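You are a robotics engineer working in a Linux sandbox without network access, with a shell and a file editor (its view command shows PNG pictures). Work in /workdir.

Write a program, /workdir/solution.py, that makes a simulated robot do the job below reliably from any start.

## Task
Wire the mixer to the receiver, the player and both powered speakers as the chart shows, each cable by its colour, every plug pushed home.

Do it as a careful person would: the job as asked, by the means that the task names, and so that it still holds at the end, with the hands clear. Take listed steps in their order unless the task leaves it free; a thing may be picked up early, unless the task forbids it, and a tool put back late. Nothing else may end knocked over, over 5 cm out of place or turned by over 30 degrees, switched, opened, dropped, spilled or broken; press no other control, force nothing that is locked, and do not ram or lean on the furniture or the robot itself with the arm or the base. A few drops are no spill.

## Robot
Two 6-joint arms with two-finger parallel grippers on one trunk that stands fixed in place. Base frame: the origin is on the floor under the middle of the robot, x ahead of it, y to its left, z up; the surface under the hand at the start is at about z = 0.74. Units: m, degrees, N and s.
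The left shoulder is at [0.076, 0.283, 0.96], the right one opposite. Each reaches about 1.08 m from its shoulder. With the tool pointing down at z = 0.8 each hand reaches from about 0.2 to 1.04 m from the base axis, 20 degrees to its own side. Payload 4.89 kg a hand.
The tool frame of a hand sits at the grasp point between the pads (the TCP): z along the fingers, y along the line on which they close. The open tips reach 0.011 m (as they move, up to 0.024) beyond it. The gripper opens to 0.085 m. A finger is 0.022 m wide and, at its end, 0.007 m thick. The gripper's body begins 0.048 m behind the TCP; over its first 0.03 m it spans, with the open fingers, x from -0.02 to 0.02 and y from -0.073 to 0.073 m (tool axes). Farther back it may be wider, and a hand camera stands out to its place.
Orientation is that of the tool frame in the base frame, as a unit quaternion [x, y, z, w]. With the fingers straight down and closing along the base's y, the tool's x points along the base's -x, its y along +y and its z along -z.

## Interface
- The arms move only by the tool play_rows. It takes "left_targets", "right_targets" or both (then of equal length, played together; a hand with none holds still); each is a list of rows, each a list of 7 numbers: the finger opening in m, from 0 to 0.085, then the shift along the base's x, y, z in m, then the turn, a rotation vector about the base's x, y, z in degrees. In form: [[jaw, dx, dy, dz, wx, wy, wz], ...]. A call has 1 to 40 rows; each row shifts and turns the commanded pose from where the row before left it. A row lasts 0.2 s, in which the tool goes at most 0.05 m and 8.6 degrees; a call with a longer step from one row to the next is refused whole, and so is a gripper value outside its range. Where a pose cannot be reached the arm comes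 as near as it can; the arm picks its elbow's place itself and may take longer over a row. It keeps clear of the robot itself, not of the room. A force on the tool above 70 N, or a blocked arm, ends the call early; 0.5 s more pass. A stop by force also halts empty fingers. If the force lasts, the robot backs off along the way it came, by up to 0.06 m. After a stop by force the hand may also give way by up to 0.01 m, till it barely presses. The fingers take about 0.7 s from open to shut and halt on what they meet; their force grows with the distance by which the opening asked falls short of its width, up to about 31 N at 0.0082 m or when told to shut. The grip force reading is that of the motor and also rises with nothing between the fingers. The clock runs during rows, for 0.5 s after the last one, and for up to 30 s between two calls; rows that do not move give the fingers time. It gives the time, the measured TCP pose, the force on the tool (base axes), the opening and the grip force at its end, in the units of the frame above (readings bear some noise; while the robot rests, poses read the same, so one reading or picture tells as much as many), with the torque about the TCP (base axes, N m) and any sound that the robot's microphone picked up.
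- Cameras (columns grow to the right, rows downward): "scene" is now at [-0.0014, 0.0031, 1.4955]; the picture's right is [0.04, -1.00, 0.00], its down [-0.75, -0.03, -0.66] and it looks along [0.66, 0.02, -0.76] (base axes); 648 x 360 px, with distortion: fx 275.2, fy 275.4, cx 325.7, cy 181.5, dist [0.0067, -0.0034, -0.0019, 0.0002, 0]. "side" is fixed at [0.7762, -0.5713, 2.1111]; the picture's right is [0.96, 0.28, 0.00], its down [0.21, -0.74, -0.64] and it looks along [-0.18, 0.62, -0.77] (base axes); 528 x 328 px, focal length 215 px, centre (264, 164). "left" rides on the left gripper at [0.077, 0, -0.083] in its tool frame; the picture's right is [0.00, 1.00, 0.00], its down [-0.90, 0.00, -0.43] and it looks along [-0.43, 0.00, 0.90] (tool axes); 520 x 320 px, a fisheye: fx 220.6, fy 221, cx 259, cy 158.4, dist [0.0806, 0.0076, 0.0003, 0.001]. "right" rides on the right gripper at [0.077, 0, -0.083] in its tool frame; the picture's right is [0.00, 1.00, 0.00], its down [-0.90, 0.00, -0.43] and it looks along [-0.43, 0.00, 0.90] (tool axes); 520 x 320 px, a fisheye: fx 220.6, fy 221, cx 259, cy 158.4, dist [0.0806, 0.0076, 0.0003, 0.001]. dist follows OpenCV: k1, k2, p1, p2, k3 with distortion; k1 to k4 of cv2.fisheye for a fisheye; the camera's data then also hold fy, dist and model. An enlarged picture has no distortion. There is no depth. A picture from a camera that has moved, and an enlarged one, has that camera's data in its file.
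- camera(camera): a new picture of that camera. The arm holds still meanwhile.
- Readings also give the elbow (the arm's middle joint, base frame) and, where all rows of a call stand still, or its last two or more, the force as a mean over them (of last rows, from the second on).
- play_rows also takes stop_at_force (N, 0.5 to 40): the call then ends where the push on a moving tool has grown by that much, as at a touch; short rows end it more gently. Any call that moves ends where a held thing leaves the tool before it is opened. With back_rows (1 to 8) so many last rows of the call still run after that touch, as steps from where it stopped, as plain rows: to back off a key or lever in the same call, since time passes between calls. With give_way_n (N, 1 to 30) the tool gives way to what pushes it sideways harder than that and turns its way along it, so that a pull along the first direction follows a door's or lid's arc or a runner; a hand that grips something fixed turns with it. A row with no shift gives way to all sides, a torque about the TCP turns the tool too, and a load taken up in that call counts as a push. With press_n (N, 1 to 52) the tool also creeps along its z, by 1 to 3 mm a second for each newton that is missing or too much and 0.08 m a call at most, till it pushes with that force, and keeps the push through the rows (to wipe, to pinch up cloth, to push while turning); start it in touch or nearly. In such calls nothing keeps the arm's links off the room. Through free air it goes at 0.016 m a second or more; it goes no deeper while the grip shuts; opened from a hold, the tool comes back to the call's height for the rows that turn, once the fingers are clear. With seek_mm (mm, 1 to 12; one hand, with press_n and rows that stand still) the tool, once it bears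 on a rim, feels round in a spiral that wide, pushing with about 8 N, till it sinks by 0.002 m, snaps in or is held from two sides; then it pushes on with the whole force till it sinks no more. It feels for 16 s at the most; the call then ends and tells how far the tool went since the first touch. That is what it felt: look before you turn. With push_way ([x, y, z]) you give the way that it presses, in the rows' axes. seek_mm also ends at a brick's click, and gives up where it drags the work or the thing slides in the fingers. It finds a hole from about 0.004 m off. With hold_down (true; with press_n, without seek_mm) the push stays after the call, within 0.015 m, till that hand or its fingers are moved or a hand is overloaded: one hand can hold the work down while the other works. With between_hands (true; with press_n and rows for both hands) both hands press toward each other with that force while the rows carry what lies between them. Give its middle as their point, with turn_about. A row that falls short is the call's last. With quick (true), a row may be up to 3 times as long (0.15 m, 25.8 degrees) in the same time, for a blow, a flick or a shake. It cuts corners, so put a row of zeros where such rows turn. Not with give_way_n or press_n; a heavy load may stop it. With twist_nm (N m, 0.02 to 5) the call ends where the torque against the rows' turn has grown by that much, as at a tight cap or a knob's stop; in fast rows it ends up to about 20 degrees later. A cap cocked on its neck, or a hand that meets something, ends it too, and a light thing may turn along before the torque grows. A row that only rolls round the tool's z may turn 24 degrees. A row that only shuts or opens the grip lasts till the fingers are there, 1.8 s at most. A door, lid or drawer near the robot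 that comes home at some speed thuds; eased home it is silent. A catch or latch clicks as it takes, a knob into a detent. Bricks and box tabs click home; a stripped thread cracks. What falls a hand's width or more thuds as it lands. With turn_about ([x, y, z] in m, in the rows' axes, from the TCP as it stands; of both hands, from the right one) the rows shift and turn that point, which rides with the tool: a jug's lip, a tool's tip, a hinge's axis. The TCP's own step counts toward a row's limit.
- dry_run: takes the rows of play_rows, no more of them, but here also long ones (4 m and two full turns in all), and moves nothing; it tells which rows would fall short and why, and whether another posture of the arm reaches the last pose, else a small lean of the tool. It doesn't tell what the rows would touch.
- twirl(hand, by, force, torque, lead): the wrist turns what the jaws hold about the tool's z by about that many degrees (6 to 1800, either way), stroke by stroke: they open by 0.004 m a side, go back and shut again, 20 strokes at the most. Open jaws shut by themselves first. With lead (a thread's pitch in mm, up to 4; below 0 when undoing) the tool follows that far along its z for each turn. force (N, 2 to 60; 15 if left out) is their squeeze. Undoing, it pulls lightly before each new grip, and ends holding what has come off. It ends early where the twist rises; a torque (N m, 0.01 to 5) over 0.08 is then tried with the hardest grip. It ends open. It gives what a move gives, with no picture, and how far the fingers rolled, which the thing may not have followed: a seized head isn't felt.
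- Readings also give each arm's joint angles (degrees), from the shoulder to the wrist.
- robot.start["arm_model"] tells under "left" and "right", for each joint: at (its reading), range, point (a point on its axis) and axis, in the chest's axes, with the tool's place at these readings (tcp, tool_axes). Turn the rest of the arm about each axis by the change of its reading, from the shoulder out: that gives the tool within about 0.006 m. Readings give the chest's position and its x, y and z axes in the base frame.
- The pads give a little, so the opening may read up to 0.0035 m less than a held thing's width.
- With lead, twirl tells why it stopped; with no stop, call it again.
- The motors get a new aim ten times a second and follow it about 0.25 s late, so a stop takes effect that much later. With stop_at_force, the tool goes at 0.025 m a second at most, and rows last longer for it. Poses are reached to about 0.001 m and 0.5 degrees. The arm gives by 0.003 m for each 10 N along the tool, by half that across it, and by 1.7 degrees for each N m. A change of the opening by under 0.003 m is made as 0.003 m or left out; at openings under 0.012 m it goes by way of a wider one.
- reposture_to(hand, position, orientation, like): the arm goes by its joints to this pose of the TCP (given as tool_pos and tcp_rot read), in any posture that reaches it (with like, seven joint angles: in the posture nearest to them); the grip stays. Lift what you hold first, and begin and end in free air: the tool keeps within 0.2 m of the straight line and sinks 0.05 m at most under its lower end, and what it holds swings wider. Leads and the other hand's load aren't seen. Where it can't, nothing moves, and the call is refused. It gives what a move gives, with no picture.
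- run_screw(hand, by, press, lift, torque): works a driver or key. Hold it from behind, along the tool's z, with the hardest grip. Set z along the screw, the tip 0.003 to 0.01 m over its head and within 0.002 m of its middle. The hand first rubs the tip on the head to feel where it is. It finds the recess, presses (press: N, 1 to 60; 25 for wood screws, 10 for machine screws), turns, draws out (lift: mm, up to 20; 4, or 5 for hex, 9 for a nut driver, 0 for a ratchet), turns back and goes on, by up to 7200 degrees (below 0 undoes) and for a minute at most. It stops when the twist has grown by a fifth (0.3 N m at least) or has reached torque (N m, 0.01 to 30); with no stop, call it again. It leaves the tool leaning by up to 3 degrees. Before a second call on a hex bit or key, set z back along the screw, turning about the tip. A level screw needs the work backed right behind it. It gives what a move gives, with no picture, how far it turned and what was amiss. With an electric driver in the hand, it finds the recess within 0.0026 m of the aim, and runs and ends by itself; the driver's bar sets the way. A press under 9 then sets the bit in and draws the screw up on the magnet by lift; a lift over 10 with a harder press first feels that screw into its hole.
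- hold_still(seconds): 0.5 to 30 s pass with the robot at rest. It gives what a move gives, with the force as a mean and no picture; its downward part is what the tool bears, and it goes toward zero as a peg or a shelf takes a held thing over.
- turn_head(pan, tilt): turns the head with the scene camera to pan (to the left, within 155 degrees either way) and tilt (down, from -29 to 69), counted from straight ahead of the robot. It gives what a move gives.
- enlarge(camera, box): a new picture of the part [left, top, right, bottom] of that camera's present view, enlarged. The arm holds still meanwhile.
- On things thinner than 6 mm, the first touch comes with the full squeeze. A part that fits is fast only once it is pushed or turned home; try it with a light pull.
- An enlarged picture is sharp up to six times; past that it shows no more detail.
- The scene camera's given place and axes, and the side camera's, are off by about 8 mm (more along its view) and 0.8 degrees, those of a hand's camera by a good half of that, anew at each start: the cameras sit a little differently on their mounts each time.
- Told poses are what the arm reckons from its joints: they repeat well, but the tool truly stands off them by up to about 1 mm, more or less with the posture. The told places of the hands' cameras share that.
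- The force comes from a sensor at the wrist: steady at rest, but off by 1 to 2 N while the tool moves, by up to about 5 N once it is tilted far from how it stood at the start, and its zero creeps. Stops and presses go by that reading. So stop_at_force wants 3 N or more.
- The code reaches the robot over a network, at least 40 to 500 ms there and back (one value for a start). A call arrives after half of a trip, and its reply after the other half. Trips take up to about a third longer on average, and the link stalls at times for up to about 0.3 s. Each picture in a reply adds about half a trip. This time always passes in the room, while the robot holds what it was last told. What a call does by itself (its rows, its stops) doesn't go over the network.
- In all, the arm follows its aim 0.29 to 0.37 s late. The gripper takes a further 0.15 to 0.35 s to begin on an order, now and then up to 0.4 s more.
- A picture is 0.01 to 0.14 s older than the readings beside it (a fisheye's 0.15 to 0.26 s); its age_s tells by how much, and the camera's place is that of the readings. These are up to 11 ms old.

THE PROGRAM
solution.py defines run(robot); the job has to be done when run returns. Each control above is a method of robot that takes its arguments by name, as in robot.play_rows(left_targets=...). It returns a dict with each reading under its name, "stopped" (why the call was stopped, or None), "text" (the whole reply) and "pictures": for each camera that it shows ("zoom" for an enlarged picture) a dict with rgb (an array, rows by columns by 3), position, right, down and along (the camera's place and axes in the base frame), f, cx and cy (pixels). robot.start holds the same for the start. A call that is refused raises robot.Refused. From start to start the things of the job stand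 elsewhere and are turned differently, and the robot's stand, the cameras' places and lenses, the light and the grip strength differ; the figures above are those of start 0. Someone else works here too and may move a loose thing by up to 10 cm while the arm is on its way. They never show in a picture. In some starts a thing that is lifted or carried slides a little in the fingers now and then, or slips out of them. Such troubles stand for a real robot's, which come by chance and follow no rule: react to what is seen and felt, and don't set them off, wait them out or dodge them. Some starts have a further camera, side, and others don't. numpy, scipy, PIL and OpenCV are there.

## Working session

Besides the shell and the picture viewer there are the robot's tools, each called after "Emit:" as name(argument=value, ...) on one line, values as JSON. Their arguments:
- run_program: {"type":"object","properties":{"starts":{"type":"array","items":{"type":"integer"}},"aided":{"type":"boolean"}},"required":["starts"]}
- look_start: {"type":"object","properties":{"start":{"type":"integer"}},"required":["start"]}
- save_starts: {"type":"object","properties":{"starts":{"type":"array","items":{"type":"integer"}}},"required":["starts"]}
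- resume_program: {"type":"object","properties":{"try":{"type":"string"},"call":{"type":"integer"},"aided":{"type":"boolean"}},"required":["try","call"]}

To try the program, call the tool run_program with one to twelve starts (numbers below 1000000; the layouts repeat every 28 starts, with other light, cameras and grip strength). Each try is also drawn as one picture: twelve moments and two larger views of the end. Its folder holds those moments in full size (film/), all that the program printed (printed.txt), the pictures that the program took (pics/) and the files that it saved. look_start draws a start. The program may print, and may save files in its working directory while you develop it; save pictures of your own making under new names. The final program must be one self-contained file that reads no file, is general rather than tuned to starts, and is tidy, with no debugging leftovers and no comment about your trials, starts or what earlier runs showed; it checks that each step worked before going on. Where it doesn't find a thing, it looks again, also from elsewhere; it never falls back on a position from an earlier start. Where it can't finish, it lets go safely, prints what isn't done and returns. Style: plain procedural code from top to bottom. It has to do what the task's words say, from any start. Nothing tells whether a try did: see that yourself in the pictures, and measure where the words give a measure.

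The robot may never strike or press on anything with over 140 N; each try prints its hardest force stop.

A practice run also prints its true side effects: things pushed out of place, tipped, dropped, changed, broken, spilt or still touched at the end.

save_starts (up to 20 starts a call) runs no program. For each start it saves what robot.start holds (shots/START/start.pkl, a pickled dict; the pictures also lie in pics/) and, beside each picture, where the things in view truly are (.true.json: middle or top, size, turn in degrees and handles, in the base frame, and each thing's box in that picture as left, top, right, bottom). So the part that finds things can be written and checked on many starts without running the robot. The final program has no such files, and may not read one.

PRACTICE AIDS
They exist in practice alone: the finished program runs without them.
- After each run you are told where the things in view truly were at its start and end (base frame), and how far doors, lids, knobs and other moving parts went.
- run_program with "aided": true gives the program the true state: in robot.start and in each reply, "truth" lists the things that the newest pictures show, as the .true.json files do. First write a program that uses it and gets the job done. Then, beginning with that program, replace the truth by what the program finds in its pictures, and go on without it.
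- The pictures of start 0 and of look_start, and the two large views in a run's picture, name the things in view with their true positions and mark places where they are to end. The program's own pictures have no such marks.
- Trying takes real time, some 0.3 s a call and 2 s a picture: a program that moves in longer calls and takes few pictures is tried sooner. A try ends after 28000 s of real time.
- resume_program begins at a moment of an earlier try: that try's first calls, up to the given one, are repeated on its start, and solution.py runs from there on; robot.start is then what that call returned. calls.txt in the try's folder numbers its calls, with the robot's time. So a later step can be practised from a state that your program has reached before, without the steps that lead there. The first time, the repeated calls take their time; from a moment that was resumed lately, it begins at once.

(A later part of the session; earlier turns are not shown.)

```bash
cd /workdir && cat src/g_work.py rec.py
```

```text
# ---------------------------------------------------------------- keeping track of the cables

def settled(world, plug):
    """The plug, at its exact height and level if it lies flat on the table."""
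    kind, middle = KIND[plug["colour"]], plug_middle(plug)
    level = table_height(world) + kind["radius"]
    if middle[2] > level + 0.002 or abs(plug["axis"][2]) > 0.07:
        return plug
    axis = across(plug["axis"], UP)
    return {**plug, "axis": axis, "tip": np.r_[middle[:2], level] + kind["middle"] * axis}


def survey_cables(world, middle, swing=0):
    """Looks at the place from three sides and brings the record of cables and loose plugs up to date."""
    ways = [turn(UP, swing) @ way for way in ((0.15, 0.55, 1), (-0.65, 0, 1), (0.15, -0.55, 1), (0, 0, 1), (-1, 0.6, 1))]
    views = []
    for way in ways:
        view = look(world, HANDS, middle, 0.21, way, 0.38) if len(views) < 3 else None
        views += [view] if view else []
    if len(views) < 2:
        return views

    def unseen(points):
        shown = np.sum([in_sight(world, view, points) for view in views], 0) >= 2
        return ~shown | (np.abs(points - middle).max(-1) > 0.235)

    for colour, cable in trace_cables(world, views, middle, 0.24).items():
        wanted = len(open_sockets(world, colour))
        found = [{**settled(world, plug), "views": views} for plug in
                 (find_plugs(world, views, colour, cable) if wanted else [])]
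        kept = [plug for plug in world["plugs"].get(colour, []) if unseen(plug_balls([plug])[:, :3]).any()
                and gap_to_balls(plug_balls([plug]), plug_balls(found)).min() > -0.007]
        world["plugs"][colour] = sorted(found + kept, key=lambda plug: -plug["quality"])[:wanted]
        line = centre_line(world, views, colour, cable, found + list(world["seated"].values()))
        old = world["cables"].get(colour, line)
        world["cables"][colour] = np.concatenate([line, old[unseen(old)]])
    R.say('survey', rig(world, middle), len(views), {c: [round(float(p['quality']), 2) for p in P] for c, P in world['plugs'].items() if P})  # dev
    R.dump('survey', world, views=views, mid=middle)  # dev
    return views


def open_sockets(world, colour):
    return [socket for socket in WIRING[colour] if socket not in world["seated"]]


def locate(world, colour):
    """Searches until the cable's loose plugs are on record: first where it was last, then all over."""
    spots = [(0.03, 0.25, -0.03), (0.03, -0.25, -0.03), (0.03, 0, 0.02), (-0.15, 0.2, -0.03), (-0.15, -0.2, -0.03),
             (0, 0.48, -0.03), (0, -0.48, -0.03)]
    spots = list(carry(world["devices"]["mixer"], spots))
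    if colour in world["last seen"]:
        last = world["last seen"][colour]
        spots = [last] + sorted(spots, key=lambda spot: np.linalg.norm(spot - last))
    for count, spot in enumerate(spots):
        found = len(world["plugs"].get(colour, []))
        if found >= len(open_sockets(world, colour)) or (found and count >= 2):
            break
        survey_cables(world, spot, 35 * (world["tries"][colour] % 3 - 1) * (world["tries"][colour] > 1))
    return world["plugs"].get(colour, [])


def forget(world, colour, near):
    """Drops the record of a cable that has been moved, and notes where to look for it."""
    world["plugs"][colour] = []
    world["cables"].pop(colour, None)
    spot = np.array(near)
    while gap_to_solids(world, as_balls(spot[None], 0.02))[0] < 0:
        spot += [-0.005, 0, 0.005]
    world["last seen"][colour] = spot


def look_at_face(world, hands, plug, way):
    """A close picture of an XLR plug's face and the gender that it shows."""
    low = plug["tip"] - 0.008 * side_axes(plug["axis"])[0] + 0.002 * plug["axis"]
    view = look(world, hands, low, 0.055, way, 0.22)
    return view, view and read_gender(world, view, plug)


def tell_genders(world, plugs):
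    """Notes the genders of an XLR cable's loose plugs, if one of their faces can be seen."""
    for plug in plugs:
        if not any(other.get("gender") for other in plugs):
            view, plug["gender"] = look_at_face(world, HANDS, plug, plug["axis"] + 0.9 * side_axes(plug["axis"])[0])
            R.say('face', plug['colour'], rig(world, plug['tip']), bool(view), plug['gender'])  # dev
    for plug, other in itertools.permutations(plugs, 2):
        if other.get("gender"):
            plug["gender"] = "male" if other["gender"] == "female" else "female"


def sockets_for(world, plug):
    """The free sockets that this plug may be meant for."""
    output, inlet = WIRING[plug["colour"]]
    free = open_sockets(world, plug["colour"])
    return {"female": [output], "male": [inlet]}.get(plug.get("gender"), free) if len(free) > 1 else free


# ---------------------------------------------------------------- handling plugs

def is_holding(world, hand):
    width = 2 * KIND[world["held"][hand]["colour"]]["radius"]
    return width - 0.006 < world["reading"][hand + "_width"] < width + 0.002


def let_go(world, hand):
    """Opens the fingers a little and draws the hand back along its own length."""
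    world["held"].pop(hand, None)
    set_jaw(world, hand, min(max(world["reading"][hand + "_width"] + 0.011, 0.022), OPEN))
    pose = tool_pose(world, hand)
    follow(world, hand, [shifted(backed_off(pose, STANDOFF), 0.004 * UP)], 0.012)


def check_place(world, hand, plug):
    """The plug as the hand's camera sees it now from close by, or None if it isn't there any more."""
    view = snapshot(world, hand, plug_middle(plug), 0.05)
    if not view:
        return None
    views = plug["views"] + [view, view]
    seen = fit_plug(world, views, plug, 0.0015, 3)
    R.say('check', round(likeness(world, [view], seen), 2), (seen['tip'] - plug['tip']) * 1000)  # dev
    if likeness(world, [view], seen) < 0.42:
        side = tool_pose(world, hand)[:3, 1]
        way = side * np.sign(side @ (tool_pose(world, OTHER[hand])[:3, 3] - plug["tip"])) + 0.7 * UP
        views = [view, look(world, [OTHER[hand]], plug_middle(plug), 0.06, way, 0.3, 50) or view]
        seen = fit_plug(world, views, fit_plug(world, views, plug, 0.005, 10), 0.002, 4)
        R.say('recheck', round(seen['quality'], 2), (seen['tip'] - plug['tip']) * 1000)  # dev
    R.dump('check', world, views=views[-2:], plugs=[seen])  # dev
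    return settled(world, seen) if seen["quality"] > SURE else None


def pick_up(world, plug, hand, pose, jaw):
    """Takes the plug in the planned grip and lifts it a little; tells whether it is held."""
    world["jaw"][hand] = float(jaw)
    if gap_to_balls(arm_balls(world, hand, pose[None], jaw), standing_arm(world, OTHER[hand])).min() < 0.04:
        park(world, OTHER[hand])
    seen = travel(world, hand, backed_off(pose, STANDOFF)) and check_place(world, hand, plug)
    if not seen:
        R.say('pick: no travel' if seen is False else 'pick: not there')  # dev
        return False
    pose = plug_shift(plug, seen) @ pose
    width = 2 * KIND[plug["colour"]]["radius"]
    fingers, rest, _ = room_at(world, hand, pose[None], width)
    if min(fingers[0], rest[0]) < -0.004:
        R.say('pick: no room', fingers, rest)  # dev
        return False
    pose = shifted(pose, max(0, -fingers[0]) * UP)
    follow(world, hand, [backed_off(pose, 0.028)], 0.012)
    follow(world, hand, [pose], 0.004, stop_at_force=8)
    short = np.linalg.norm(tool_pose(world, hand)[:3, 3] - pose[:3, 3])
    R.say('reached', (tool_pose(world, hand)[:3, 3] - pose[:3, 3]) * 1000, world['reading'][hand + '_ft_force'])  # dev
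    if short > 0.007:
        follow(world, hand, [backed_off(pose, STANDOFF)], 0.012)
        return False
    set_jaw(world, hand, 0)
    R.say('shut', world['reading'][hand + '_width'], world['reading'][hand + '_grasp_force'], world['reading'][hand + '_ft_force'])  # dev
    held = outer_plug(np.linalg.inv(tool_pose(world, hand)), seen)
    world["held"][hand] = {**held, "tip": held["tip"] * [1, 0, 1], "axis": unit(held["axis"] * [1, 0, 1])}
    if is_holding(world, hand):
        follow(world, hand, [shifted(backed_off(pose, 0.012), 0.02 * UP)], 0.012)
    if not is_holding(world, hand):
        let_go(world, hand)
    return hand in world["held"]


def held_plug(world, hand):
    return outer_plug(tool_pose(world, hand), world["held"][hand])


def measure_held(world, hand, from_side):
    """Sees how the plug sits in the fingers, by the hand's own camera and perhaps the other one."""
    tool, plug = tool_pose(world, hand), held_plug(world, hand)
    middle, side = plug["tip"] - 0.02 * plug["axis"], tool[:3, 1]
    views = [snapshot(world, hand, middle, 0.045)]
    seen = match_plug(world, views[0], plug, np.cross(side, plug["axis"]), 0.002, 2)
    if from_side:
        way = side * np.sign(side @ (world["arms"][OTHER[hand]]["base"] - middle + 0.6 * UP)) + 0.3 * UP
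        view = look(world, [OTHER[hand]], middle, 0.05, way, 0.28, 35)
        if view:
            views.append(view)  # dev
            seen = match_plug(world, view, seen, side, 0.0015, 6)
    R.say('held', len(views), round(seen['quality'], 2), (seen['tip'] - plug['tip']) @ tool[:3, :3] * 1000, angle_between(seen['axis'], plug['axis']).round(1), world['reading'][hand + '_width'], world['reading'][hand + '_ft_force'])  # dev
    R.dump('held', world, views=views, plugs=[seen], hand=hand)  # dev
    if seen["quality"] > 0.22:
        world["held"][hand] = outer_plug(np.linalg.inv(tool), seen)
    return seen["quality"] > 0.22


def bring_to(world, hand, socket):
    """Carries the held plug to just before the socket; tells whether it got there."""
    held = world["held"][hand]
    poses, costs = seat_poses(world, hand, held, socket)
    costs += [np.linalg.norm(step_between(tool_pose(world, hand), pose)[1]) / 200 for pose in poses]
    before = -(KIND[held["colour"]]["depth"] + 0.016) * socket_of(world, socket)[1]
    for k in np.argsort(costs)[:8]:
        if np.isfinite(costs[k]) and is_holding(world, hand) and travel(world, hand, shifted(poses[k], before)):
            R.say('brought', socket, round(costs[k], 1), poses[k][:3, 2].round(2))  # dev
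            return is_holding(world, hand)
    R.say('bring failed', np.sort(costs)[:3], is_holding(world, hand))  # dev
    return False


def push_home(world, hand, socket):
    """Lines the held plug up, feels it into the socket and pushes until it snaps; tells whether it did."""
    colour = world["held"][hand]["colour"]
    home, depth = seated_plug(world, colour, socket), KIND[colour]["depth"]
    way = home["axis"]

    def held_now():
        return outer_plug(tool_pose(world, hand), world["held"][hand])

    for force in (20, 26, 32):
        if not (is_holding(world, hand) and measure_held(world, hand, True)):
            return False
        pose = plug_shift(held_now(), home) @ tool_pose(world, hand)
        fingers, rest, _ = room_at(world, hand, pose[None], world["reading"][hand + "_width"])
        if fingers[0] < -0.005 or rest[0] < 0:
            R.say('push: no room', fingers, rest)  # dev
            return False
        follow(world, hand, [shifted(pose, -(depth + 0.009) * way)], 0.01)
        follow(world, hand, [shifted(pose, -(depth + 0.002) * way)], 0.005)
        world["heard"] = ""
        play(world, hand, np.zeros((3, 6)), press_n=force, seek_mm=4, push_way=way.tolist())
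        R.say('pushed', force, ((held_now()['tip'] - home['tip']) * 1000), world['reading'][hand + '_ft_force'])  # dev
        if "snap" in world["heard"]:
            world["seated"][socket] = home
            return True
        left = (home["tip"] - held_now()["tip"]) @ way
        follow(world, hand, [shifted(tool_pose(world, hand), -(depth + 0.016 - left) * way)], 0.005)
    return False


def lay_down(world, hand, socket):
    """Lays the held plug where it is easy to take to its socket, and lets go."""
    plug = outer_plug(tool_pose(world, hand), world["held"][hand])
    places = resting_places(world, plug, socket)
    if is_holding(world, hand) and places[0]:
        poses, costs = plan_rest(world, hand, world["held"][hand], places)
        steps = [step_between(tool_pose(world, hand), pose) for pose in poses]
        costs += [6 * np.linalg.norm(shift) + np.linalg.norm(rotation) / 80 for shift, rotation in steps]
        for k in np.argsort(costs)[:6]:
            if np.isfinite(costs[k]) and is_holding(world, hand) and travel(world, hand, shifted(poses[k], 0.02 * UP)):
                follow(world, hand, [poses[k]], 0.005, stop_at_force=6)
                break
    plug = outer_plug(tool_pose(world, hand), world["held"][hand])
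    R.say('laid', rig(world, plug['tip']), plug['axis'].round(2))  # dev
    let_go(world, hand)
    forget(world, plug["colour"], plug["tip"] - 0.06 * plug["axis"])


def move_aside(world, plugs):
    """Takes one of the plugs in any grip to a place from which it can be plugged in."""
    options = []
    for plug in plugs:
        socket = sockets_for(world, plug)[-1]
        places = resting_places(world, plug, socket)
        for hand in HANDS if places[0] else ():
            for cost, _, pose, jaw in [plan for plan in plan_any_grips(world, plug) if plan[1] == hand][:5]:
                cost += plan_rest(world, hand, outer_plug(np.linalg.inv(pose), plug), places)[1].min()
                options.append((cost + shunning(world, pose), plug, socket, hand, pose, jaw))
    cost, plug, socket, hand, pose, jaw = min(options, key=lambda option: option[0], default=[np.inf] * 6)
    if np.isfinite(cost):
        R.say('ASIDE', plug['colour'], socket, hand, round(cost, 1), rig(world, plug['tip']), plug['axis'].round(2), pose[:3, 2].round(2), round(jaw, 3))  # dev
        world["tried"].append(pose)
        if pick_up(world, plug, hand, pose, jaw):
            return lay_down(world, hand, socket)
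    forget(world, plugs[0]["colour"], plug_middle(plugs[0]))


def shunning(world, pose):
    """A cost for grips like those that have been tried already."""
    return 3 * sum(np.linalg.norm(old[:3, 3] - pose[:3, 3]) < 0.008 and angle_between(old[:3, 2], pose[:3, 2]) < 18
                   for old in world["tried"])


def work_on(world, colour):
    """One go at a cable: plugs one of its ends in, or moves one to where that can be done."""
    world["tries"][colour] += 1
    plugs = locate(world, colour)
    if not plugs:
        R.say('NOT FOUND', colour)  # dev
        return
    if KIND[colour] is XLR and len(open_sockets(world, colour)) > 1:
        tell_genders(world, plugs)
    options = [(cost + shunning(world, pose) + 3 * (socket != FIRST_END[colour]) * (len(plugs) > 1), plug, socket, hand, pose, jaw)
               for plug in plugs for socket in sockets_for(world, plug)
               for cost, hand, pose, jaw in plan_grips(world, plug, socket)[:40]]
    cost, plug, socket, hand, pose, jaw = min(options, key=lambda option: option[0], default=[np.inf] * 6)
    if cost > 16:
        R.say('no direct grip', colour, cost)  # dev
        return move_aside(world, plugs)
    R.say('GO', colour, socket, hand, round(cost, 1), rig(world, plug['tip']), plug['axis'].round(2), pose[:3, 2].round(2), round(jaw, 3))  # dev
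    world["tried"].append(pose)
    if not pick_up(world, plug, hand, pose, jaw):
        return forget(world, colour, plug_middle(plug))
    if bring_to(world, hand, socket) and push_home(world, hand, socket):
        R.say('SEATED', socket)  # dev
        let_go(world, hand)
        mouth, way = socket_of(world, socket)
        forget(world, colour, mouth - 0.04 * way + 0.06 * unit((plug["tip"] - mouth) * [1, 1, 0]))
    else:
        lay_down(world, hand, socket)


FIRST_END = {"purple": "LINE 3", "green": "MIC 2", "yellow": "MIC 1", "orange": "right INPUT", "white": "left INPUT"}


def run(robot):
    start = robot.start
    world = {"robot": robot, "reading": start, "heard": "", "jaw": dict.fromkeys(HANDS, OPEN),
             "arms": {hand: read_arm(start, hand) for hand in HANDS},
             "lenses": {hand: read_view(start["pictures"][hand], hand, None) for hand in HANDS},
             "mount": dict.fromkeys(HANDS, CAMERA_MOUNT), "gains": {}, "devices": {}, "seated": {}, "cables": {},
             "plugs": {}, "held": {}, "last seen": {}, "tries": dict.fromkeys(WIRING, 0), "tried": []}
    R.world = world  # dev
    if not find_mixer(world) or survey_equipment(world):
        print("The equipment wasn't found; nothing is wired.")
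        return
    if round(world['devices']['mixer'][0, 3] / 0.05 - 0.54) % 2: FIRST_END.update(purple='LINE OUT', green='OUT B', yellow='OUT A')  # dev
    for colour in WIRING:
        while open_sockets(world, colour) and world["tries"][colour] < 5:
            if world["plugs"].get(colour):
                forget(world, colour, plug_middle(world["plugs"][colour][0]))
            work_on(world, colour)
    survey_cables(world, carry(world["devices"]["mixer"], [0.04, 0, 0.04]))
    for hand in HANDS:
        park(world, hand)
    print("Not done:", [socket for colour in WIRING for socket in open_sockets(world, colour)])

# ---- development harness
import pickle, time, traceback
np.set_printoptions(precision=4, suppress=True, linewidth=200)
class Rec:
    def __init__(s, robot):
        s.robot=robot; s.start=robot.start; s.Refused=robot.Refused; s.log=[('start',{},s.pack(robot.start))]; s.real={}; s.t0=time.time(); s.n=0; s.world=None; s.cache={}
        s.f=open('trace.txt','w')
    def say(s,*a):
        print('[%d %.0fs]'%(s.n,s.world['reading']['time_s'] if s.world else 0),*a,file=s.f,flush=True)
    def pack(s,r):
        return {k:v for k,v in r.items() if k!='pictures'}
    def slim(s,x):
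        if isinstance(x,dict):
            if 'rgb' in x:
                if 'slim' not in x: x['slim']={k:(cv2.imencode('.png',v.astype(np.uint8))[1] if k=='rgb' else v) for k,v in x.items() if k in('rgb','hand','tool','focal','centre','fisheye','scale','arms','close')}
                return x['slim']
            return {k:s.slim(v) for k,v in x.items() if k not in('robot','pictures')}
        if isinstance(x,(list,tuple)): return type(x)(s.slim(v) for v in x)
        return x
    def dump(s,tag,world,**kw): s.log.append(('dump',dict(tag=tag,call=s.n,world=s.slim(world),**s.slim(kw)),None))
    def __getattr__(s,name):
        f=getattr(s.robot,name)
        def g(**kw):
            t=time.time(); s.n+=1; r=f(**kw); e=s.real.setdefault(name,[0,0.]); e[0]+=1; e[1]+=time.time()-t
            s.log.append((name,kw,s.pack(r)))
            x=[l for l in r['text'].split('\n') if l.startswith(('heard','stopped')) or 'first touch' in l or 'short' in l]
            if x: s.say('     !',' | '.join(x).replace('; the commanded pose is now the measured one','')[:260])
            return r
        return g
    def save(s):
        pickle.dump(s.log,open('log.pkl','wb')); print('REAL',{k:(n,round(t)) for k,(n,t) in s.real.items()},round(time.time()-s.t0),'cpu',round(time.process_time()))
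_run=run
def run(robot):
    global R
    R=Rec(robot)
    try: _run(R)
    except Exception: print(traceback.format_exc()[-900:])
    finally: R.save()
def rig(world,p): return (p-world['devices']['mixer'][:3,3]).round(3)
np.set_printoptions(precision=3)
```

```bash
cd /workdir && cat dl.py tr.py sv.py t15.py t16.py ed.py; ls runs | head -100; ls runs/010_start1
```

```text
import glob,pickle,sys,time
exec(compile(''.join(open(f).read() for f in sorted(glob.glob('src/*.py'))),'solution.py','exec'))
exec(open('draw.py').read())
from logs import grid
def unslim(x):
    if isinstance(x,dict):
        if 'rgb' in x:
            return {'close':x.get('scale',0)>2700,**x,'rgb':cv2.imdecode(x['rgb'],cv2.IMREAD_COLOR).astype(np.float32)}
        return {k:unslim(v) for k,v in x.items()}
    if isinstance(x,(list,tuple)): return type(x)(unslim(v) for v in x)
    return x
def rawlog(d): return pickle.load(open((d if d.startswith('runs') else f'runs/{d}')+'/log.pkl','rb'))
def dumps(d,tag=None,call=None):
    for n,kw,r in rawlog(d):
        if n=='dump' and tag in(None,kw['tag']) and call in (None,kw['call']): yield unslim(kw)
class _R:
    quiet=False
    def say(s,*a):
        s.last=a
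        if not s.quiet: print(*a)
    def dump(s,*a,**k): pass
R=_R()
def rig(world,p): return (p-world['devices']['mixer'][:3,3]).round(3)
def world9(s):
    D=list(dumps(f'009_start{s}','survey')); w=D[-1]['world']; w['plugs']={}; w['cables']={}
    for d in D:
        C=trace_cables(w,d['views'],d['mid'],0.24)
        for c in C:
            F=[{**settled(w,p),'views':d['views']} for p in find_plugs(w,d['views'],c,C[c])]
            w['cables'][c]=np.concatenate([w['cables'].get(c,C[c][:0]),centre_line(w,d['views'],c,C[c],F)])
            w['plugs'][c]=w['plugs'].get(c,[])+F
    return w,D
import sys,re
for d in sys.argv[1:]:
    print('==',d); out=[]; n=0
    for l in open(f'runs/{d}/trace.txt'):
        l=l.rstrip(); m=re.match(r'\[(\d+) (\d+)s\] *(.*)',l)
        if not m: continue
        c,t,b=m.groups(); b=re.sub(r' +',' ',b).replace('[ ','[').replace(' ]',']').replace('0.','.')
        w=b.split()
        if w[0]=='survey': out.append('s'); continue
        if w[0] in('gender','reached','shut','brought'): continue
        if w[0]=='face': out.append('f:'+w[-1][0]); continue
        if w[0]=='check':
            if float(w[1])<0.45: out.append('chk'+w[1])
            continue
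        if w[0]=='held':
            a=re.search(r'\] ([\d.]+) ',b).group(1); out.append('h%s:%s/%s°'%(w[1],w[2],a)); continue
        if w[0]=='!':
            if 'snap' in b and 'pop' not in b: out.append('snap'+('(left tool)' if 'thing left' in b else '')); continue
            if 'changed by as much' in b and 'heard' not in b: out.append('touch'); continue
            out.append('!'+b[2:110]); continue
        if w[0]=='pushed':
            if not out[-1].startswith('snap'): out.append(b[:b.index(']')+1])
            continue
        if w[0]=='SEATED': continue
        if w[0] in('GO','ASIDE'): out.append('\n%s %s'%(c,b[:b.rindex('[')])); continue
        out.append(b[:70])
    print(' '.join(out))
# usage: sv.py out cols size  run:call[:tag[:views[:map]]] ...
exec(open('dl.py').read())
out,cols,size=sys.argv[1],int(sys.argv[2]),int(sys.argv[3]); ims=[]; L={}
for a in sys.argv[4:]:
    p=a.split(':')+['']*3; run_='%s_start%s'%tuple(p[0].split('/')); call=int(p[1]); tag=p[2] or None
    if run_ not in L: L[run_]=[kw for n,kw,r in rawlog(run_) if n=='dump']
    c=[kw for kw in L[run_] if tag in(None,kw['tag']) and kw['call']>=call]
    d=unslim(c[0]); w=d['world']
    for k,v in enumerate(d['views']):
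        if p[3] and str(k) not in p[3]: continue
        plugs=d.get('plugs') or [q for P in w['plugs'].values() for q in P]
        im=draw(w,v,plugs if p[4]!='raw' else [],w['cables'] if p[4]=='c' else None,p[4] if p[4] in WIRING else None)
        s=size/max(im.shape[:2]); im=cv2.resize(im,None,fx=s,fy=s,interpolation=cv2.INTER_AREA)
        cv2.putText(im,'%s:%d'%(p[0],d['call']),(3,13),0,0.45,(255,255,0),1); ims.append(im)
grid(ims,cols,'v/'+out+'.png')
exec(open('dl.py').read())
def show(run_,a,b):
    n=0
    for name,kw,r in rawlog(run_):
        if name in('dump','start'): continue
        n+=1
        if a<=n<=b and name=='play_rows':
            h='left' if 'left_targets' in kw else 'right'; rows=np.array(kw[h+'_targets'])
            print(n,h,len(rows),rows[0,0].round(3),(rows[:,1:4].sum(0)*1000).round(1),rows[:,4:].sum(0).round(1),r[h+'_tool_pos'],r[h+'_ft_force'],r[h+'_width'],r[h+'_joint angles'],(r['stopped'] or '')[:330])
if __name__=='__main__':
  for a in sys.argv[1:]:
    p=a.split(':'); print(a); show('%s_start%s'%tuple(p[0].split('/')),int(p[1]),int(p[2]))
exec(open('dl.py').read())
def state(run_,call):
    n=0; w=None
    for name,kw,r in rawlog(run_):
        if name=='dump': w=kw['world']; continue
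        if name=='start': continue
        n+=1
        if name=='play_rows': last=r
        if n==call: w=unslim(w); w['reading']=last; return w
if __name__=='__main__':
  for run_,call,h in (('010_start4',61,'left'),('010_start4',62,'left'),('010_start4',85,'left'),('010_start3',197,'left'),('010_start3',198,'left'),('010_start4',217,'left'),('010_start5',322,'right')):
    w=state(run_,call); B=standing_arm(w,h); g=gap_to_solids(w,B); f=gap_to_balls(B,fixed_balls(w)); o=gap_to_balls(B,standing_arm(w,OTHER[h])); n=len(B)-21
    k=n+np.argmin(g[n:]); j=24+np.argmin(g[24:n])
    print(run_,call,'link',k-n,g[k].round(3),rig(w,B[k,:3]),'hand',g[j].round(3),rig(w,B[j,:3]),'fing',g[:24].min().round(3),'fixed',f.min().round(3),'other',o.min().round(3),tool_pose(w,h)[:3,2].round(2))
def sub(f,a,b):
    f='src/'+f if not f.endswith('.py') or '/' not in f and f[1]=='_' else f
    s=open(f).read(); assert s.count(a)==1,(f,a,s.count(a)); open(f,'w').write(s.replace(a,b))
003_start0
004_start0
005_start0
006_start0
007_start0
008_start0
008_start19
008_start24
008_start8
009_start0
009_start1
009_start12
009_start14
009_start2
009_start3
009_start4
009_start5
009_start6
009_start7
009_start8
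009_start9
010_start0
010_start1
010_start3
010_start4
010_start5
010_start7
011_start0
011_start1
011_start10
011_start2
011_start3
011_start4
011_start5
011_start6
011_start7
011_start9
calls.txt
film
film.png
log.pkl
pics
printed.txt
solution.py
trace.txt
```

View /workdir/start0/pics/000_right.png

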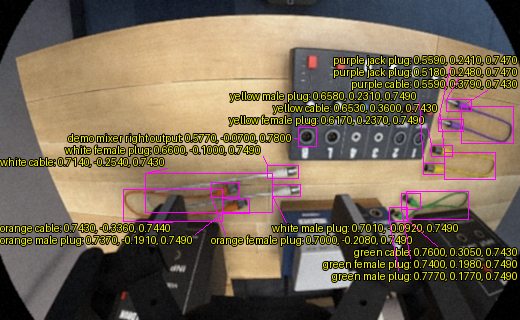

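```bash
cd /workdir && python3 tr.py 010_start0 010_start1 010_start3
```

```text
== 010_start0
s 
35 GO purple LINE OUT left 4.3 [-.023 .176 -.042] [-.16 -.99 .]  h2:.55/.4° snap s no direct grip purple inf 
57 ASIDE purple LINE 3 left 6.5 [.025 .193 -.042] [-.3 .95 .]  s s s s s s s s NOT FOUND purple s no direct grip purple inf s s s no direct grip purple inf s f:N f:m no direct grip green inf 
147 ASIDE green OUT B left 3.2 [.15 .144 -.04] [-.5 -.87 .]  laid [-.014 .235 -.037] [-.5 -.86 .] s s f:f 
172 GO green OUT B left 5.0 [-.026 .246 -.04] [-.97 -.23 -.09]  h2:.39/2.0° !the left tool went since the first touch: [.0004, .0043, .0056] pushed 20 [-13.434 5.488 4.999] h2:.31/4.8° snap s 
200 GO green MIC 2 left 7.1 [.23 .137 -.038] [.91 -.42 .08]  h2:.56/.6° snap s f:m 
225 GO yellow OUT A left 4.2 [.038 .178 -.04] [-.11 -.99 .]  h2:.48/1.9° snap s 
248 GO yellow MIC 1 left 3.5 [.062 .163 -.042] [-.81 .56 -.16]  h2:.5/2.1° !the left tool went since the first touch: [.0006, -.0006, -.0123] | stopped in row 3 (left hand): it sank an pushed 20 [3.01 -2.665 3.265] h2:.44/8.0° push: no room [.005] [-.023] laid [-.025 .234 -.037] [-.87 .5 -.] s 
276 GO yellow MIC 1 left 4.4 [.006 .219 -.042] [-.72 .69 -.12]  h2:.54/1.7° snap s f:f 
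299 GO orange OUT R right 13.2 [.113 -.214 -.04] [-.41 .91 .]  pick: no travel s f:m no direct grip orange 16.175502563653897 
307 ASIDE orange OUT R right 7.4 [.112 -.214 -.04] [-.4 .92 .]  touch laid [-.014 -.196 -.037] [-.5 .87 .] s f:N f:f 
326 GO orange OUT R right 6.3 [-.017 -.203 -.04] [-.68 .73 .]  h2:.59/.9° snap s s 
354 GO orange right INPUT right 5.4 [.186 -.198 -.04] [.83 .56 .]  h2:.47/11.2° !the right tool went since the first touch: [.0097, .0, -.0005] | stopped in row 3 (right hand): it sank and  pushed 20 [-5.718 -3.539 -2.125] h1:.52/.2° !the right tool went since the first touch: [.0131, .0004, -.0004] | stopped in row 3 (right hand): it sank a pushed 26 [-3.598 -4.541 -2.368] h1:.5/.6° !the right tool went since the first touch: [.0198, .0017, .0009] | stopped in row 3 (right hand): it sank an pushed 32 [1.884 -3.432 -1.161] laid [.066 -.287 -.037] [.87 .5 .] !heard: thud s 
393 GO orange right INPUT left 5.9 [-.025 -.406 -.036] [.97 -.19 .14]  h2:.37/3.6° snap s f:f 
416 GO white OUT L right 5.6 [.077 -.103 -.041] [-.25 .96 -.08]  h2:.35/9.0° push: no room [-.014] [-.001] laid [-.133 -.157 -.03] [-.5 .87 .] s s f:f 
444 GO white OUT L right 2.3 [-.144 -.139 -.042] [-.5 .86 -.13]  h2:.45/19.8° push: no room [-.012] [-.007] touch laid [-.144 -.206 -.023] [-.87 .5 -.] s f:f 
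467 GO white OUT L right 9.9 [-.171 -.192 -.04] [-1. -.02 .]  h2:.47/22.1° push: no room [-.007] [-.036] touch laid [-.144 -.206 -.023] [-.86 .5 .] s f:N f:f 
491 GO white left INPUT right 5.2 [.115 -.109 -.038] [.6 .8 -.01]  chk.43 h2:.3/23.5° push: no room [-1.] [-1.] touch laid [.144 .166 -.032] [.87 -.5 -.] s f:N f:f 
515 GO white left INPUT left 2.5 [.151 .153 -.041] [.77 -.64 -.09]  chk.44 h2:.21/73.4° laid [.144 .354 -.037] [.87 .5 -.] s
== 010_start1
s 
35 GO purple LINE 3 left 4.0 [-.064 .18 -.045] [.3 -.95 -.08]  h2:.65/2.0° snap s s s no direct grip purple inf s no direct grip purple inf s no direct grip purple inf s s no direct grip purple inf s f:N f:N 
102 GO green OUT B left 12.8 [.135 .113 -.04] [-.4 -.92 .]  h2:.4/4.0° snap s s s 
137 GO green MIC 2 left 14.4 [.176 .101 -.047] [.04 -.11 -.99]  touch s s s 
161 GO green MIC 2 left 11.9 [.173 .103 -.047] [-.01 -.06 -1.]  h2:.58/.6° snap s f:N f:N 
183 GO yellow OUT A left 9.7 [.043 .168 -.04] [.27 -.96 .]  h2:.54/1.3° !the left tool went since the first touch: [.0051, -.0005, .002] | stopped in row 3 (left hand): it sank and  pushed 20 [-13.601 -3.578 1.503] h2:.46/.8° snap s no direct grip yellow inf 
212 ASIDE yellow MIC 1 left 1.6 [.174 .329 -.029] [.03 .92 .39]  pick: no room [-.003] [-.004] s no direct grip yellow inf s no direct grip yellow inf s no direct grip yellow inf s f:N f:N 
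239 GO orange right INPUT right 3.4 [.136 -.127 -.04] [.61 .79 .]  h2:.49/2.4° !the right tool went since the first touch: [.0052, .0014, -.0025] | stopped in row 3 (right hand): it sank a pushed 20 [-12.53 -4.147 -4.676] h1:.39/5.2° snap s 
267 GO orange OUT R right 15.1 [.093 -.097 -.037] [.52 .85 .11]  h2:.55/3.1° snap s f:f 
292 GO white left INPUT right 4.5 [-.049 -.189 -.04] [.25 .97 .]  bring failed [2.474 2.594 inf] True laid [.103 .166 -.037] [.87 -.5 .] s s f:m 
320 GO white left INPUT left 3.2 [.07 .145 -.04] [-.17 -.98 .]  h2:.3/.6° push: no room [-.013] [.003] laid [.143 .354 -.035] [.87 .5 -.] s s f:m 
349 GO white left INPUT left 5.6 [.103 .389 -.04] [-.33 .94 .]  h2:.18/12.6° laid [.143 .355 -.037] [.87 .5 .01] s s f:m 
381 GO white left INPUT left 3.1 [.144 .35 -.04] [.86 .52 .]  h2:.2/3.9° laid [.143 .354 -.037] [.87 .5 -.] s s f:m 
414 GO white left INPUT left 4.8 [.124 .369 -.04] [.36 .93 .]  h2:.07/.5° laid [.142 .355 -.037] [.87 .5 .] s
== 010_start3
s 
35 GO purple LINE OUT left 4.4 [-.095 .194 -.042] [-.17 -.99 .]  h2:.49/.6° snap s s 
63 GO purple LINE 3 left 4.3 [.016 .228 -.041] [-.11 .96 -.25]  h2:.52/1.8° snap s f:N f:N 
88 GO green OUT B left 9.0 [.12 .114 -.04] [-.47 -.88 .]  h2:.47/1.9° snap s s s no direct grip green inf s no direct grip green inf s no direct grip green inf 
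136 ASIDE green MIC 2 left 14.1 [.174 .092 -.048] [-.2 .11 -.97]  laid [.12 .113 -.037] [. -1. .] s no direct grip green inf 
152 ASIDE green MIC 2 left 3.9 [.09 .143 -.04] [-.99 .11 .]  chk.42 laid [-.014 .155 -.038] [-.5 -.87 -.] s f:f 
170 GO yellow OUT A left 7.1 [.038 .152 -.04] [-.08 -1. .]  h2:.37/1.4° snap s 
193 GO yellow MIC 1 left 8.1 [.046 .129 -.04] [-.95 .32 .]  !stopped in row 3 (left hand): the arm was blocked touch h2:.45/4.5° snap(left tool) s f:f 
217 GO orange right INPUT right 4.2 [.102 -.207 -.04] [-.19 .98 .]  pick: no travel s f:N f:f 
225 GO orange OUT R right 6.7 [.061 -.215 -.04] [-.2 .98 .]  h2:.49/.8° snap s no direct grip orange inf 
247 ASIDE orange right INPUT right 4.4 [.095 -.195 -.043] [-.83 -.55 -.11]  chk.44 laid [.067 -.364 -.038] [-.5 -.86 -.] s 
263 GO orange right INPUT right 3.9 [.091 -.363 -.04] [-.09 -1. .]  h2:.57/6.5° !the right tool went since the first touch: [.0059, .0022, .0005] | stopped in row 3 (right hand): it sank an pushed 20 [-6.97 .569 -.406] h1:.57/8.2° !right hand out of reach, approached as far as the arm can: row 3 (row 3: joint 6 at its end (1 is at the sho pushed 26 [-12.055 2.839 2.903] h1:.44/1.8° !right hand out of reach, approached as far as the arm can: row 3 (row 3: joint 6 at its end (1 is at the sho pushed 32 [-11.469 2.451 1.97] laid [.145 -.313 -.037] [.87 -.5 .] s 
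300 GO orange right INPUT left 6.1 [.11 -.332 -.04] [.17 -.99 .]  h2:.46/3.7° snap s f:f 
326 GO white left INPUT right 3.6 [-.038 -.158 -.04] [-.15 .99 .]  h2:.25/7.5° laid [.144 .167 -.038] [.86 -.5 .] s s f:N 
356 GO white left INPUT left 8.6 [.064 .153 -.032] [-.54 -.82 .18]  h2:.25/1.5° push: no room [-1.] [-1.] laid [.143 .354 -.037] [.87 .5 -.] s s f:m 
386 GO white left INPUT left 3.6 [.11 .359 -.041] [.08 .99 -.11]  chk.03 recheck .17 [2.448 -.077 .255] pick: not there s s f:m 
404 GO white left INPUT left 5.6 [.111 .359 -.04] [.11 .98 -.13]  chk.11 !right hand out of reach, approached as far as the arm can: row 2 (row 2: the arm would meet the robot's body recheck .26 [.613 .106 -.868] pick: not there s s f:m 
423 GO white left INPUT left 5.9 [.111 .359 -.042] [.12 .98 -.17]  chk.03 !right hand out of reach, approached as far as the arm can: row 31 (row 31: the arm would meet the robot's bo recheck .19 [1.152 -.164 .529] pick: not there s
```

View /workdir/runs/010_start1/film.png

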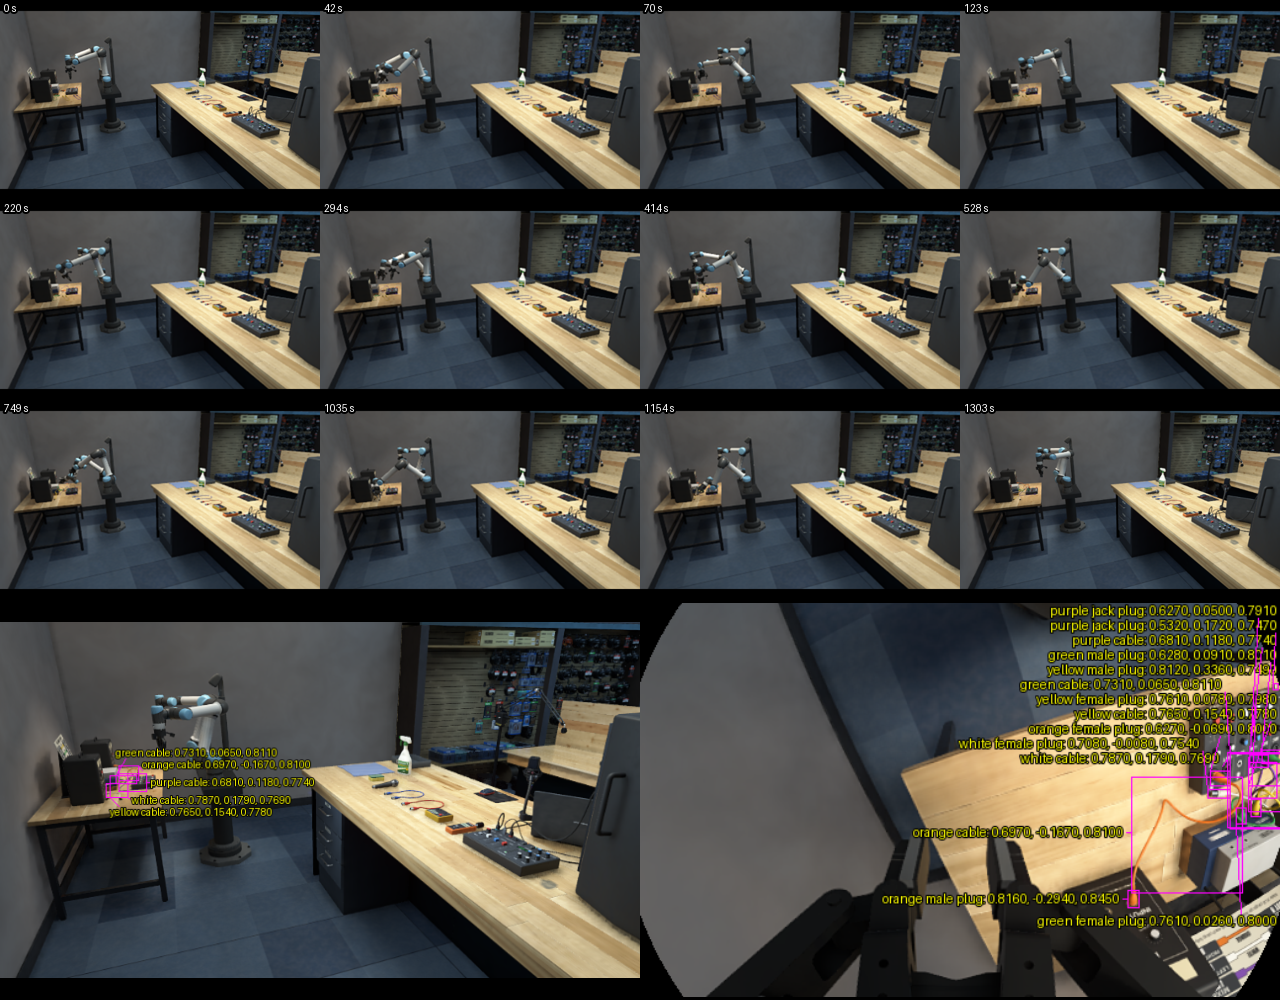

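```bash
cd /workdir && tail -qn1 runs/010_*/printed.txt runs/011_*/printed.txt; cat x_push.py; python3 tr.py 011_start2 | cut -c1-700; sed -n 30,75p runs/010_start3/calls.txt | cut -c1-110
```

```text
REAL {'play_rows': (359, 2349), 'enlarge': (179, 359)} 2999 cpu 245
REAL {'play_rows': (288, 2030), 'enlarge': (151, 297)} 2642 cpu 277
REAL {'play_rows': (292, 2050), 'enlarge': (145, 293)} 2587 cpu 205
REAL {'play_rows': (278, 2171), 'enlarge': (172, 341)} 2846 cpu 285
REAL {'play_rows': (288, 1961), 'enlarge': (143, 265)} 2477 cpu 204
REAL {'play_rows': (328, 2444), 'enlarge': (168, 297)} 3015 cpu 250
REAL {'play_rows': (108, 672), 'enlarge': (29, 72)} 758 cpu 12
REAL {'play_rows': (185, 914), 'enlarge': (47, 95)} 1028 cpu 15
REAL {'play_rows': (202, 924), 'enlarge': (45, 90)} 1034 cpu 17
REAL {'play_rows': (25, 114), 'enlarge': (17, 55)} 184 cpu 12
REAL {'play_rows': (179, 814), 'enlarge': (45, 104)} 935 cpu 16
REAL {'play_rows': (118, 695), 'enlarge': (21, 67)} 774 cpu 10
REAL {'play_rows': (168, 701), 'enlarge': (41, 90)} 805 cpu 14
REAL {'play_rows': (214, 1172), 'enlarge': (53, 128)} 1314 cpu 16
REAL {'play_rows': (188, 895), 'enlarge': (49, 95)} 1011 cpu 19
REAL {'play_rows': (92, 471), 'enlarge': (31, 78)} 565 cpu 13
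STARTS={275.2: 0, 409.1: 1, 261.4: 2, 223.8: 3, 337.1: 4, 266.3: 5, 274.9: 6, 271.3: 7, 319.1: 8, 295.1: 9, 246.3: 10, 240.8: 11}

WORKING_LEANS=(56,)
def _run(robot):
    start = robot.start
    world = {"robot": robot, "reading": start, "heard": "", "jaw": dict.fromkeys(HANDS, OPEN),
             "arms": {hand: read_arm(start, hand) for hand in HANDS},
             "lenses": {hand: read_view(start["pictures"][hand], hand, None) for hand in HANDS},
             "mount": dict.fromkeys(HANDS, CAMERA_MOUNT), "gains": {}, "devices": {}, "seated": {}, "cables": {},
             "plugs": {}, "held": {}, "last seen": {}, "tries": dict.fromkeys(WIRING, 0), "tried": []}
    R.world = world; s=STARTS[start['pictures']['scene']['f']]
    colour,socket,name=[('yellow','OUT A','yellow female plug'),('yellow','MIC 1','yellow male plug'),('purple','LINE 3' if s%2 else 'LINE OUT','purple jack plug')][s//4]
    strat=['seek','press','plain','give'][s%4]
    find_mixer(world); survey_equipment(world)
    plugs=locate(world,colour); T=[t['centre'] for t in start['truth'] if t['name']==name]
    if colour!='purple': plugs=[min(plugs,key=lambda p:np.linalg.norm(plug_middle(p)-T[0]))]
    cost,hand,pose,jaw,plug=min([(*P,p) for p in plugs for P in plan_grips(world,p,socket)[:1]],key=lambda o:o[0])
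    assert pick_up(world,plug,hand,pose,jaw) and bring_to(world,hand,socket)
    home=seated_plug(world,colour,socket); way=home['axis']; depth=KIND[colour]['depth']
    nominal=plug_shift(held_plug(world,hand),home)@tool_pose(world,hand)
    assert push_home(world,hand,socket); world['seated'].clear()
    y=nominal[:3,1]; ac=np.cross(y,way); Fr=np.stack([ac,y,way],1)
    def force(): return np.array(world['reading'][hand+'_ft_force'])
    def regrip():
        set_jaw(world,hand,2*KIND[colour]['radius']+0.008); follow(world,hand,[nominal],0.005); f0=force(); set_jaw(world,hand,0)
        P=tool_pose(world,hand); world['held'][hand]=outer_plug(np.linalg.inv(P),home); f=force()-f0
        follow(world,hand,[shifted(P,-(depth+0.012)*way)],0.005)
        return P,f0
    def rel(P): return ((tool_pose(world,hand)[:3,3]-P[:3,3])@Fr*1000).round(1)
    P,f0=regrip()
    if strat=='plain':
        follow(world,hand,[shifted(P,-(depth+0.002)*way)],0.005); world['heard']=''
        for k in range(20):
            play(world,hand,[np.r_[0.002*way,0,0,0],np.zeros(6)]); R.say('PROF',rel(P),((force()-f0)@Fr).round(1))
            if 'snap' in world['heard']: break
        P,f0=regrip()
    for a,l,ang in [(0,0,0),(1,0,0),(-1,0,0),(0,1,0),(0,0,6),(0,0,-6),(2,0,0),(-2,0,0),(0,2,0),(1.5,0,5),(-1.5,0,-5),(3,0,0),(-3,0,0)]:
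        piv=make_pose(home['tip']); Q=shifted(piv@make_pose(0,turn(y,ang) if ang else np.eye(3))@np.linalg.inv(piv)@P,(a*ac+l*y)/1000)
        follow(world,hand,[shifted(Q,-(depth+0.004)*way)],0.005); world['heard']=''; t0=world['reading']['time_s']
        if strat=='seek': play(world,hand,np.zeros((3,6)),press_n=22,seek_mm=4,push_way=way.tolist())
        if strat=='press': play(world,hand,np.zeros((12,6)),press_n=20,push_way=way.tolist())
        if strat=='plain': follow(world,hand,[shifted(Q,0.005*way)],0.003,stop_at_force=20)
        if strat=='give': follow(world,hand,[shifted(Q,0.005*way)],0.003,stop_at_force=20,give_way_n=3)
        ok='snap' in world['heard']
        R.say('TRIAL',strat,socket,(a,l,ang),'OK' if ok else 'FAIL',rel(P),((force()-f0)@Fr).round(1),(step_between(Q,tool_pose(world,hand))[1]@Fr).round(1),round(world['reading']['time_s']-t0,1))
        if not ok:
            follow(world,hand,[shifted(tool_pose(world,hand),-(depth+0.012+rel(P)[2]/1000)*way)],0.005)
            if not push_home(world,hand,socket): break
            world['seated'].clear()
        P,f0=regrip()
    t0=world['reading']['time_s']; follow(world,hand,[backed_off(tool_pose(world,hand),0.1)],stop_at_force=10); t1=world['reading']['time_s']
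    P=tool_pose(world,hand); follow(world,hand,[P@make_pose(0,turn(UP,60*np.sign(world['reading'][hand+'_joint angles'][6])*SIDE[hand]))],stop_at_force=10)
    R.say('GUARD',t1-t0,world['reading']['time_s']-t1,world['reading']['stopped'])
== 011_start2
s !stopped in row 1 (left hand): the force on the tool passed its limit at 70 N (the readings are from after th
30 63.1 s play_rows
31 63.3 s enlarge
32 67.4 s play_rows
33 67.6 s enlarge
34 72.3 s play_rows
35 72.5 s enlarge
36 87.5 s play_rows
37 87.7 s enlarge
38 89.5 s play_rows
39 92.2 s play_rows
40 94.3 s play_rows
41 96.0 s play_rows
42 105.0 s play_rows
43 108.1 s play_rows
44 108.3 s enlarge
45 113.0 s play_rows
46 113.2 s enlarge
47 114.8 s play_rows
48 116.2 s play_rows
49 124.3 s play_rows
50 126.2 s play_rows
51 128.3 s play_rows
52 131.3 s play_rows
53 131.5 s enlarge
54 134.2 s play_rows
55 134.4 s enlarge
56 137.9 s play_rows
57 138.1 s enlarge
58 155.6 s play_rows
59 155.8 s enlarge
60 159.4 s play_rows
61 159.6 s enlarge
62 162.9 s play_rows
63 163.1 s enlarge
64 178.4 s play_rows
65 178.6 s enlarge
66 180.4 s play_rows
67 182.9 s play_rows
68 185.0 s play_rows
69 186.7 s play_rows
70 191.6 s play_rows
71 191.8 s enlarge
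72 197.2 s play_rows
73 197.4 s enlarge
74 199.0 s play_rows
75 200.5 s play_rows
```

```bash
cd /workdir && cat runs/011_start2/trace.txt | cut -c1-300; python3 t15.py 011/2:34:44; cat runs/011_start2/printed.txt | tail -5; cat draw.py; cat t8.py
```

```text
[35 70s] survey [ 0.03  0.25 -0.03] 3 {'purple': [0.67, 0.64], 'green': [0.59, 0.58], 'yellow': [0.56, 0.53]}
[37 84s] check 0.57 [-0.215  0.231 -0.523]
[39 88s] reached [ 0.646 -0.167  0.881] [-1.6, 0.9, 5.1]
[40 88s]      ! stopped in row 1 (left hand): the force on the tool passed its limit at 70 N (the readings are from after the stop)
[40 89s] shut 0.0127 0.0 [0.9, 0.1, 8.2]
011/2:34:44
34 right 23 0.085 [243.2 580.4 -96.4] [28.2 13.6 40.5] [0.6439, 0.0604, 1.0021] [0.0, -0.7, -0.2] 0.0853 [19.8, 41.7, 0.0, 55.0, 81.2, 60.3, -3.8] 
36 left 22 0.025 [  94.9    5.3 -215.5] [-68.9  41.3 117.3] [0.537, 0.1598, 0.8012] [-0.9, -0.5, 2.8] 0.0248 [-2.7, 26.7, 0.0, 131.4, 166.5, 52.3, 103.1] 
38 left 3 0.025 [  3.4 -10.3 -12.6] [ 0.2  0.3 -0.3] [0.5404, 0.1498, 0.7885] [-1.0, -0.3, 2.3] 0.0248 [-1.3, 29.4, 0.0, 130.2, 168.5, 52.6, 104.7] 
39 left 9 0.025 [  3.9 -17.2 -21.9] [ 0.  -0.1 -0.1] [0.5449, 0.1324, 0.7675] [-1.6, 0.9, 5.1] 0.0252 [0.9, 34.0, 0.0, 128.5, 173.2, 53.0, 107.5] 
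40 left 3 0.0 [0. 0. 0.] [0. 0. 0.] [0.5448, 0.133, 0.7705] [0.9, 0.1, 8.2] 0.0127 [0.7, 33.5, 0.0, 128.7, 173.0, 52.7, 107.3] stopped in row 1 (left hand): the force on the tool passed its limit at 70 N (the readings are from after the stop); the commanded pose is now the measured one
41 left 3 0.024 [0. 0. 0.] [0. 0. 0.] [0.544, 0.1328, 0.7703] [-0.4, 0.2, 6.4] 0.0237 [0.7, 33.6, 0.0, 128.8, 172.9, 52.5, 107.2] 
42 left 6 0.024 [-6.3 27.5 39.1] [0. 0. 0.] [0.5373, 0.1605, 0.808] [-0.5, -0.6, 1.8] 0.0237 [-2.8, 25.6, 0.0, 131.1, 164.7, 52.0, 102.9] 
    assert pick_up(world,plug,hand,pose,jaw) and bring_to(world,hand,socket)
           ^^^^^^^^^^^^^^^^^^^^^^^^^^^^^^^^^^^^^^^^^^^^^^^^^^^^^^^^^^^^^^^^^
AssertionError

REAL {'play_rows': (25, 114), 'enlarge': (17, 55)} 184 cpu 12
def draw(world,v,plugs=(),cables=None,maps=None):
    im=np.clip(v['rgb'],0,255).astype(np.uint8).copy()
    if maps: im=np.dstack([(colour_maps(world,v)[maps]*255).astype(np.uint8)]*3).copy()
    CC={'purple':(255,0,255),'green':(0,255,0),'yellow':(255,255,0),'orange':(255,60,0),'white':(0,255,255)}
    for c,P in (cables or {}).items():
        for u in np.round(project(world,v,P)).astype(int):
            if 1<=u[0]<im.shape[1] and 1<=u[1]<im.shape[0]: im[u[1]-1:u[1]+2,u[0]-1:u[0]+2]=0; im[u[1],u[0]]=CC[c]
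    for p in plugs:
        U=project(world,v,edge_points(world,v,p['colour'],p['tip'][None],p['axis'][None])[0][0])
        if np.abs(U).max()>5000: continue
        for u in U: cv2.circle(im,tuple(np.round(u*16).astype(int)),32 if v["close"] else 16,(255,0,0),-1,shift=4)
        if 'quality' in p: cv2.putText(im,'%.2f'%p['quality'],tuple(U[0].astype(int)+[6,-6]),0,0.45,(0,255,255),1)
    return im
def crop(world,v,X,im,half=0.06,out=260):
    u=project(world,v,X); r=half*v['focal'][0]/np.linalg.norm(camera_pose(world,v)[:3,3]-X); k=out/(2*r)
    return cv2.warpAffine(im,np.array([[k,0,-k*(u[0]-r)],[0,k,-k*(u[1]-r)]]),(out,out))
exec(open('dl.py').read()); R.quiet=True
SURE=0.15
G={'male':[],'female':[]};T=[];Fa=[];E=[]
for run_ in sorted(glob.glob('runs/009*')):
    TR={}
    for n,kw,r in rawlog(run_):
        for t in (r or {}).get('truth',[]):
            if 'plug' in t['name']: TR[(t['name'],tuple(np.round(t['centre'],2)))]=np.array(t['centre'])
    def match(q):
        c=q['tip']-q['axis']*KIND[q['colour']]['length']/2
        n=min((n for n in TR if n[0].startswith(q['colour'])),key=lambda n:np.linalg.norm(TR[n]-c)); return n[0],c-TR[n]
    for d in dumps(run_,'face'):
        for p in d['plugs']:
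            n,e=match(p); R.last=None
            if np.linalg.norm(e)<0.004:
                read_gender(d['world'],d['views'][0],p)
                if R.last: G[n.split()[1]].append(float(R.last[1]))
    for d in dumps(run_,'survey'):
        C=trace_cables(d['world'],d['views'],d['mid'],0.24)
        for c in C:
            for q in find_plugs(d['world'],d['views'],c,C[c]):
                n,e=match(q)
                (T if np.linalg.norm(e)<0.004 else Fa).append((round(float(q['quality']),2),c))
                if np.linalg.norm(e)<0.004: E.append(e)
print({k:np.sort(v).round(2) for k,v in G.items()}); print(len(T),sorted(T)[:12]); print(sorted(Fa)[-12:]); print(np.mean(E,0),np.std(E,0),np.abs(E).max(0))
```

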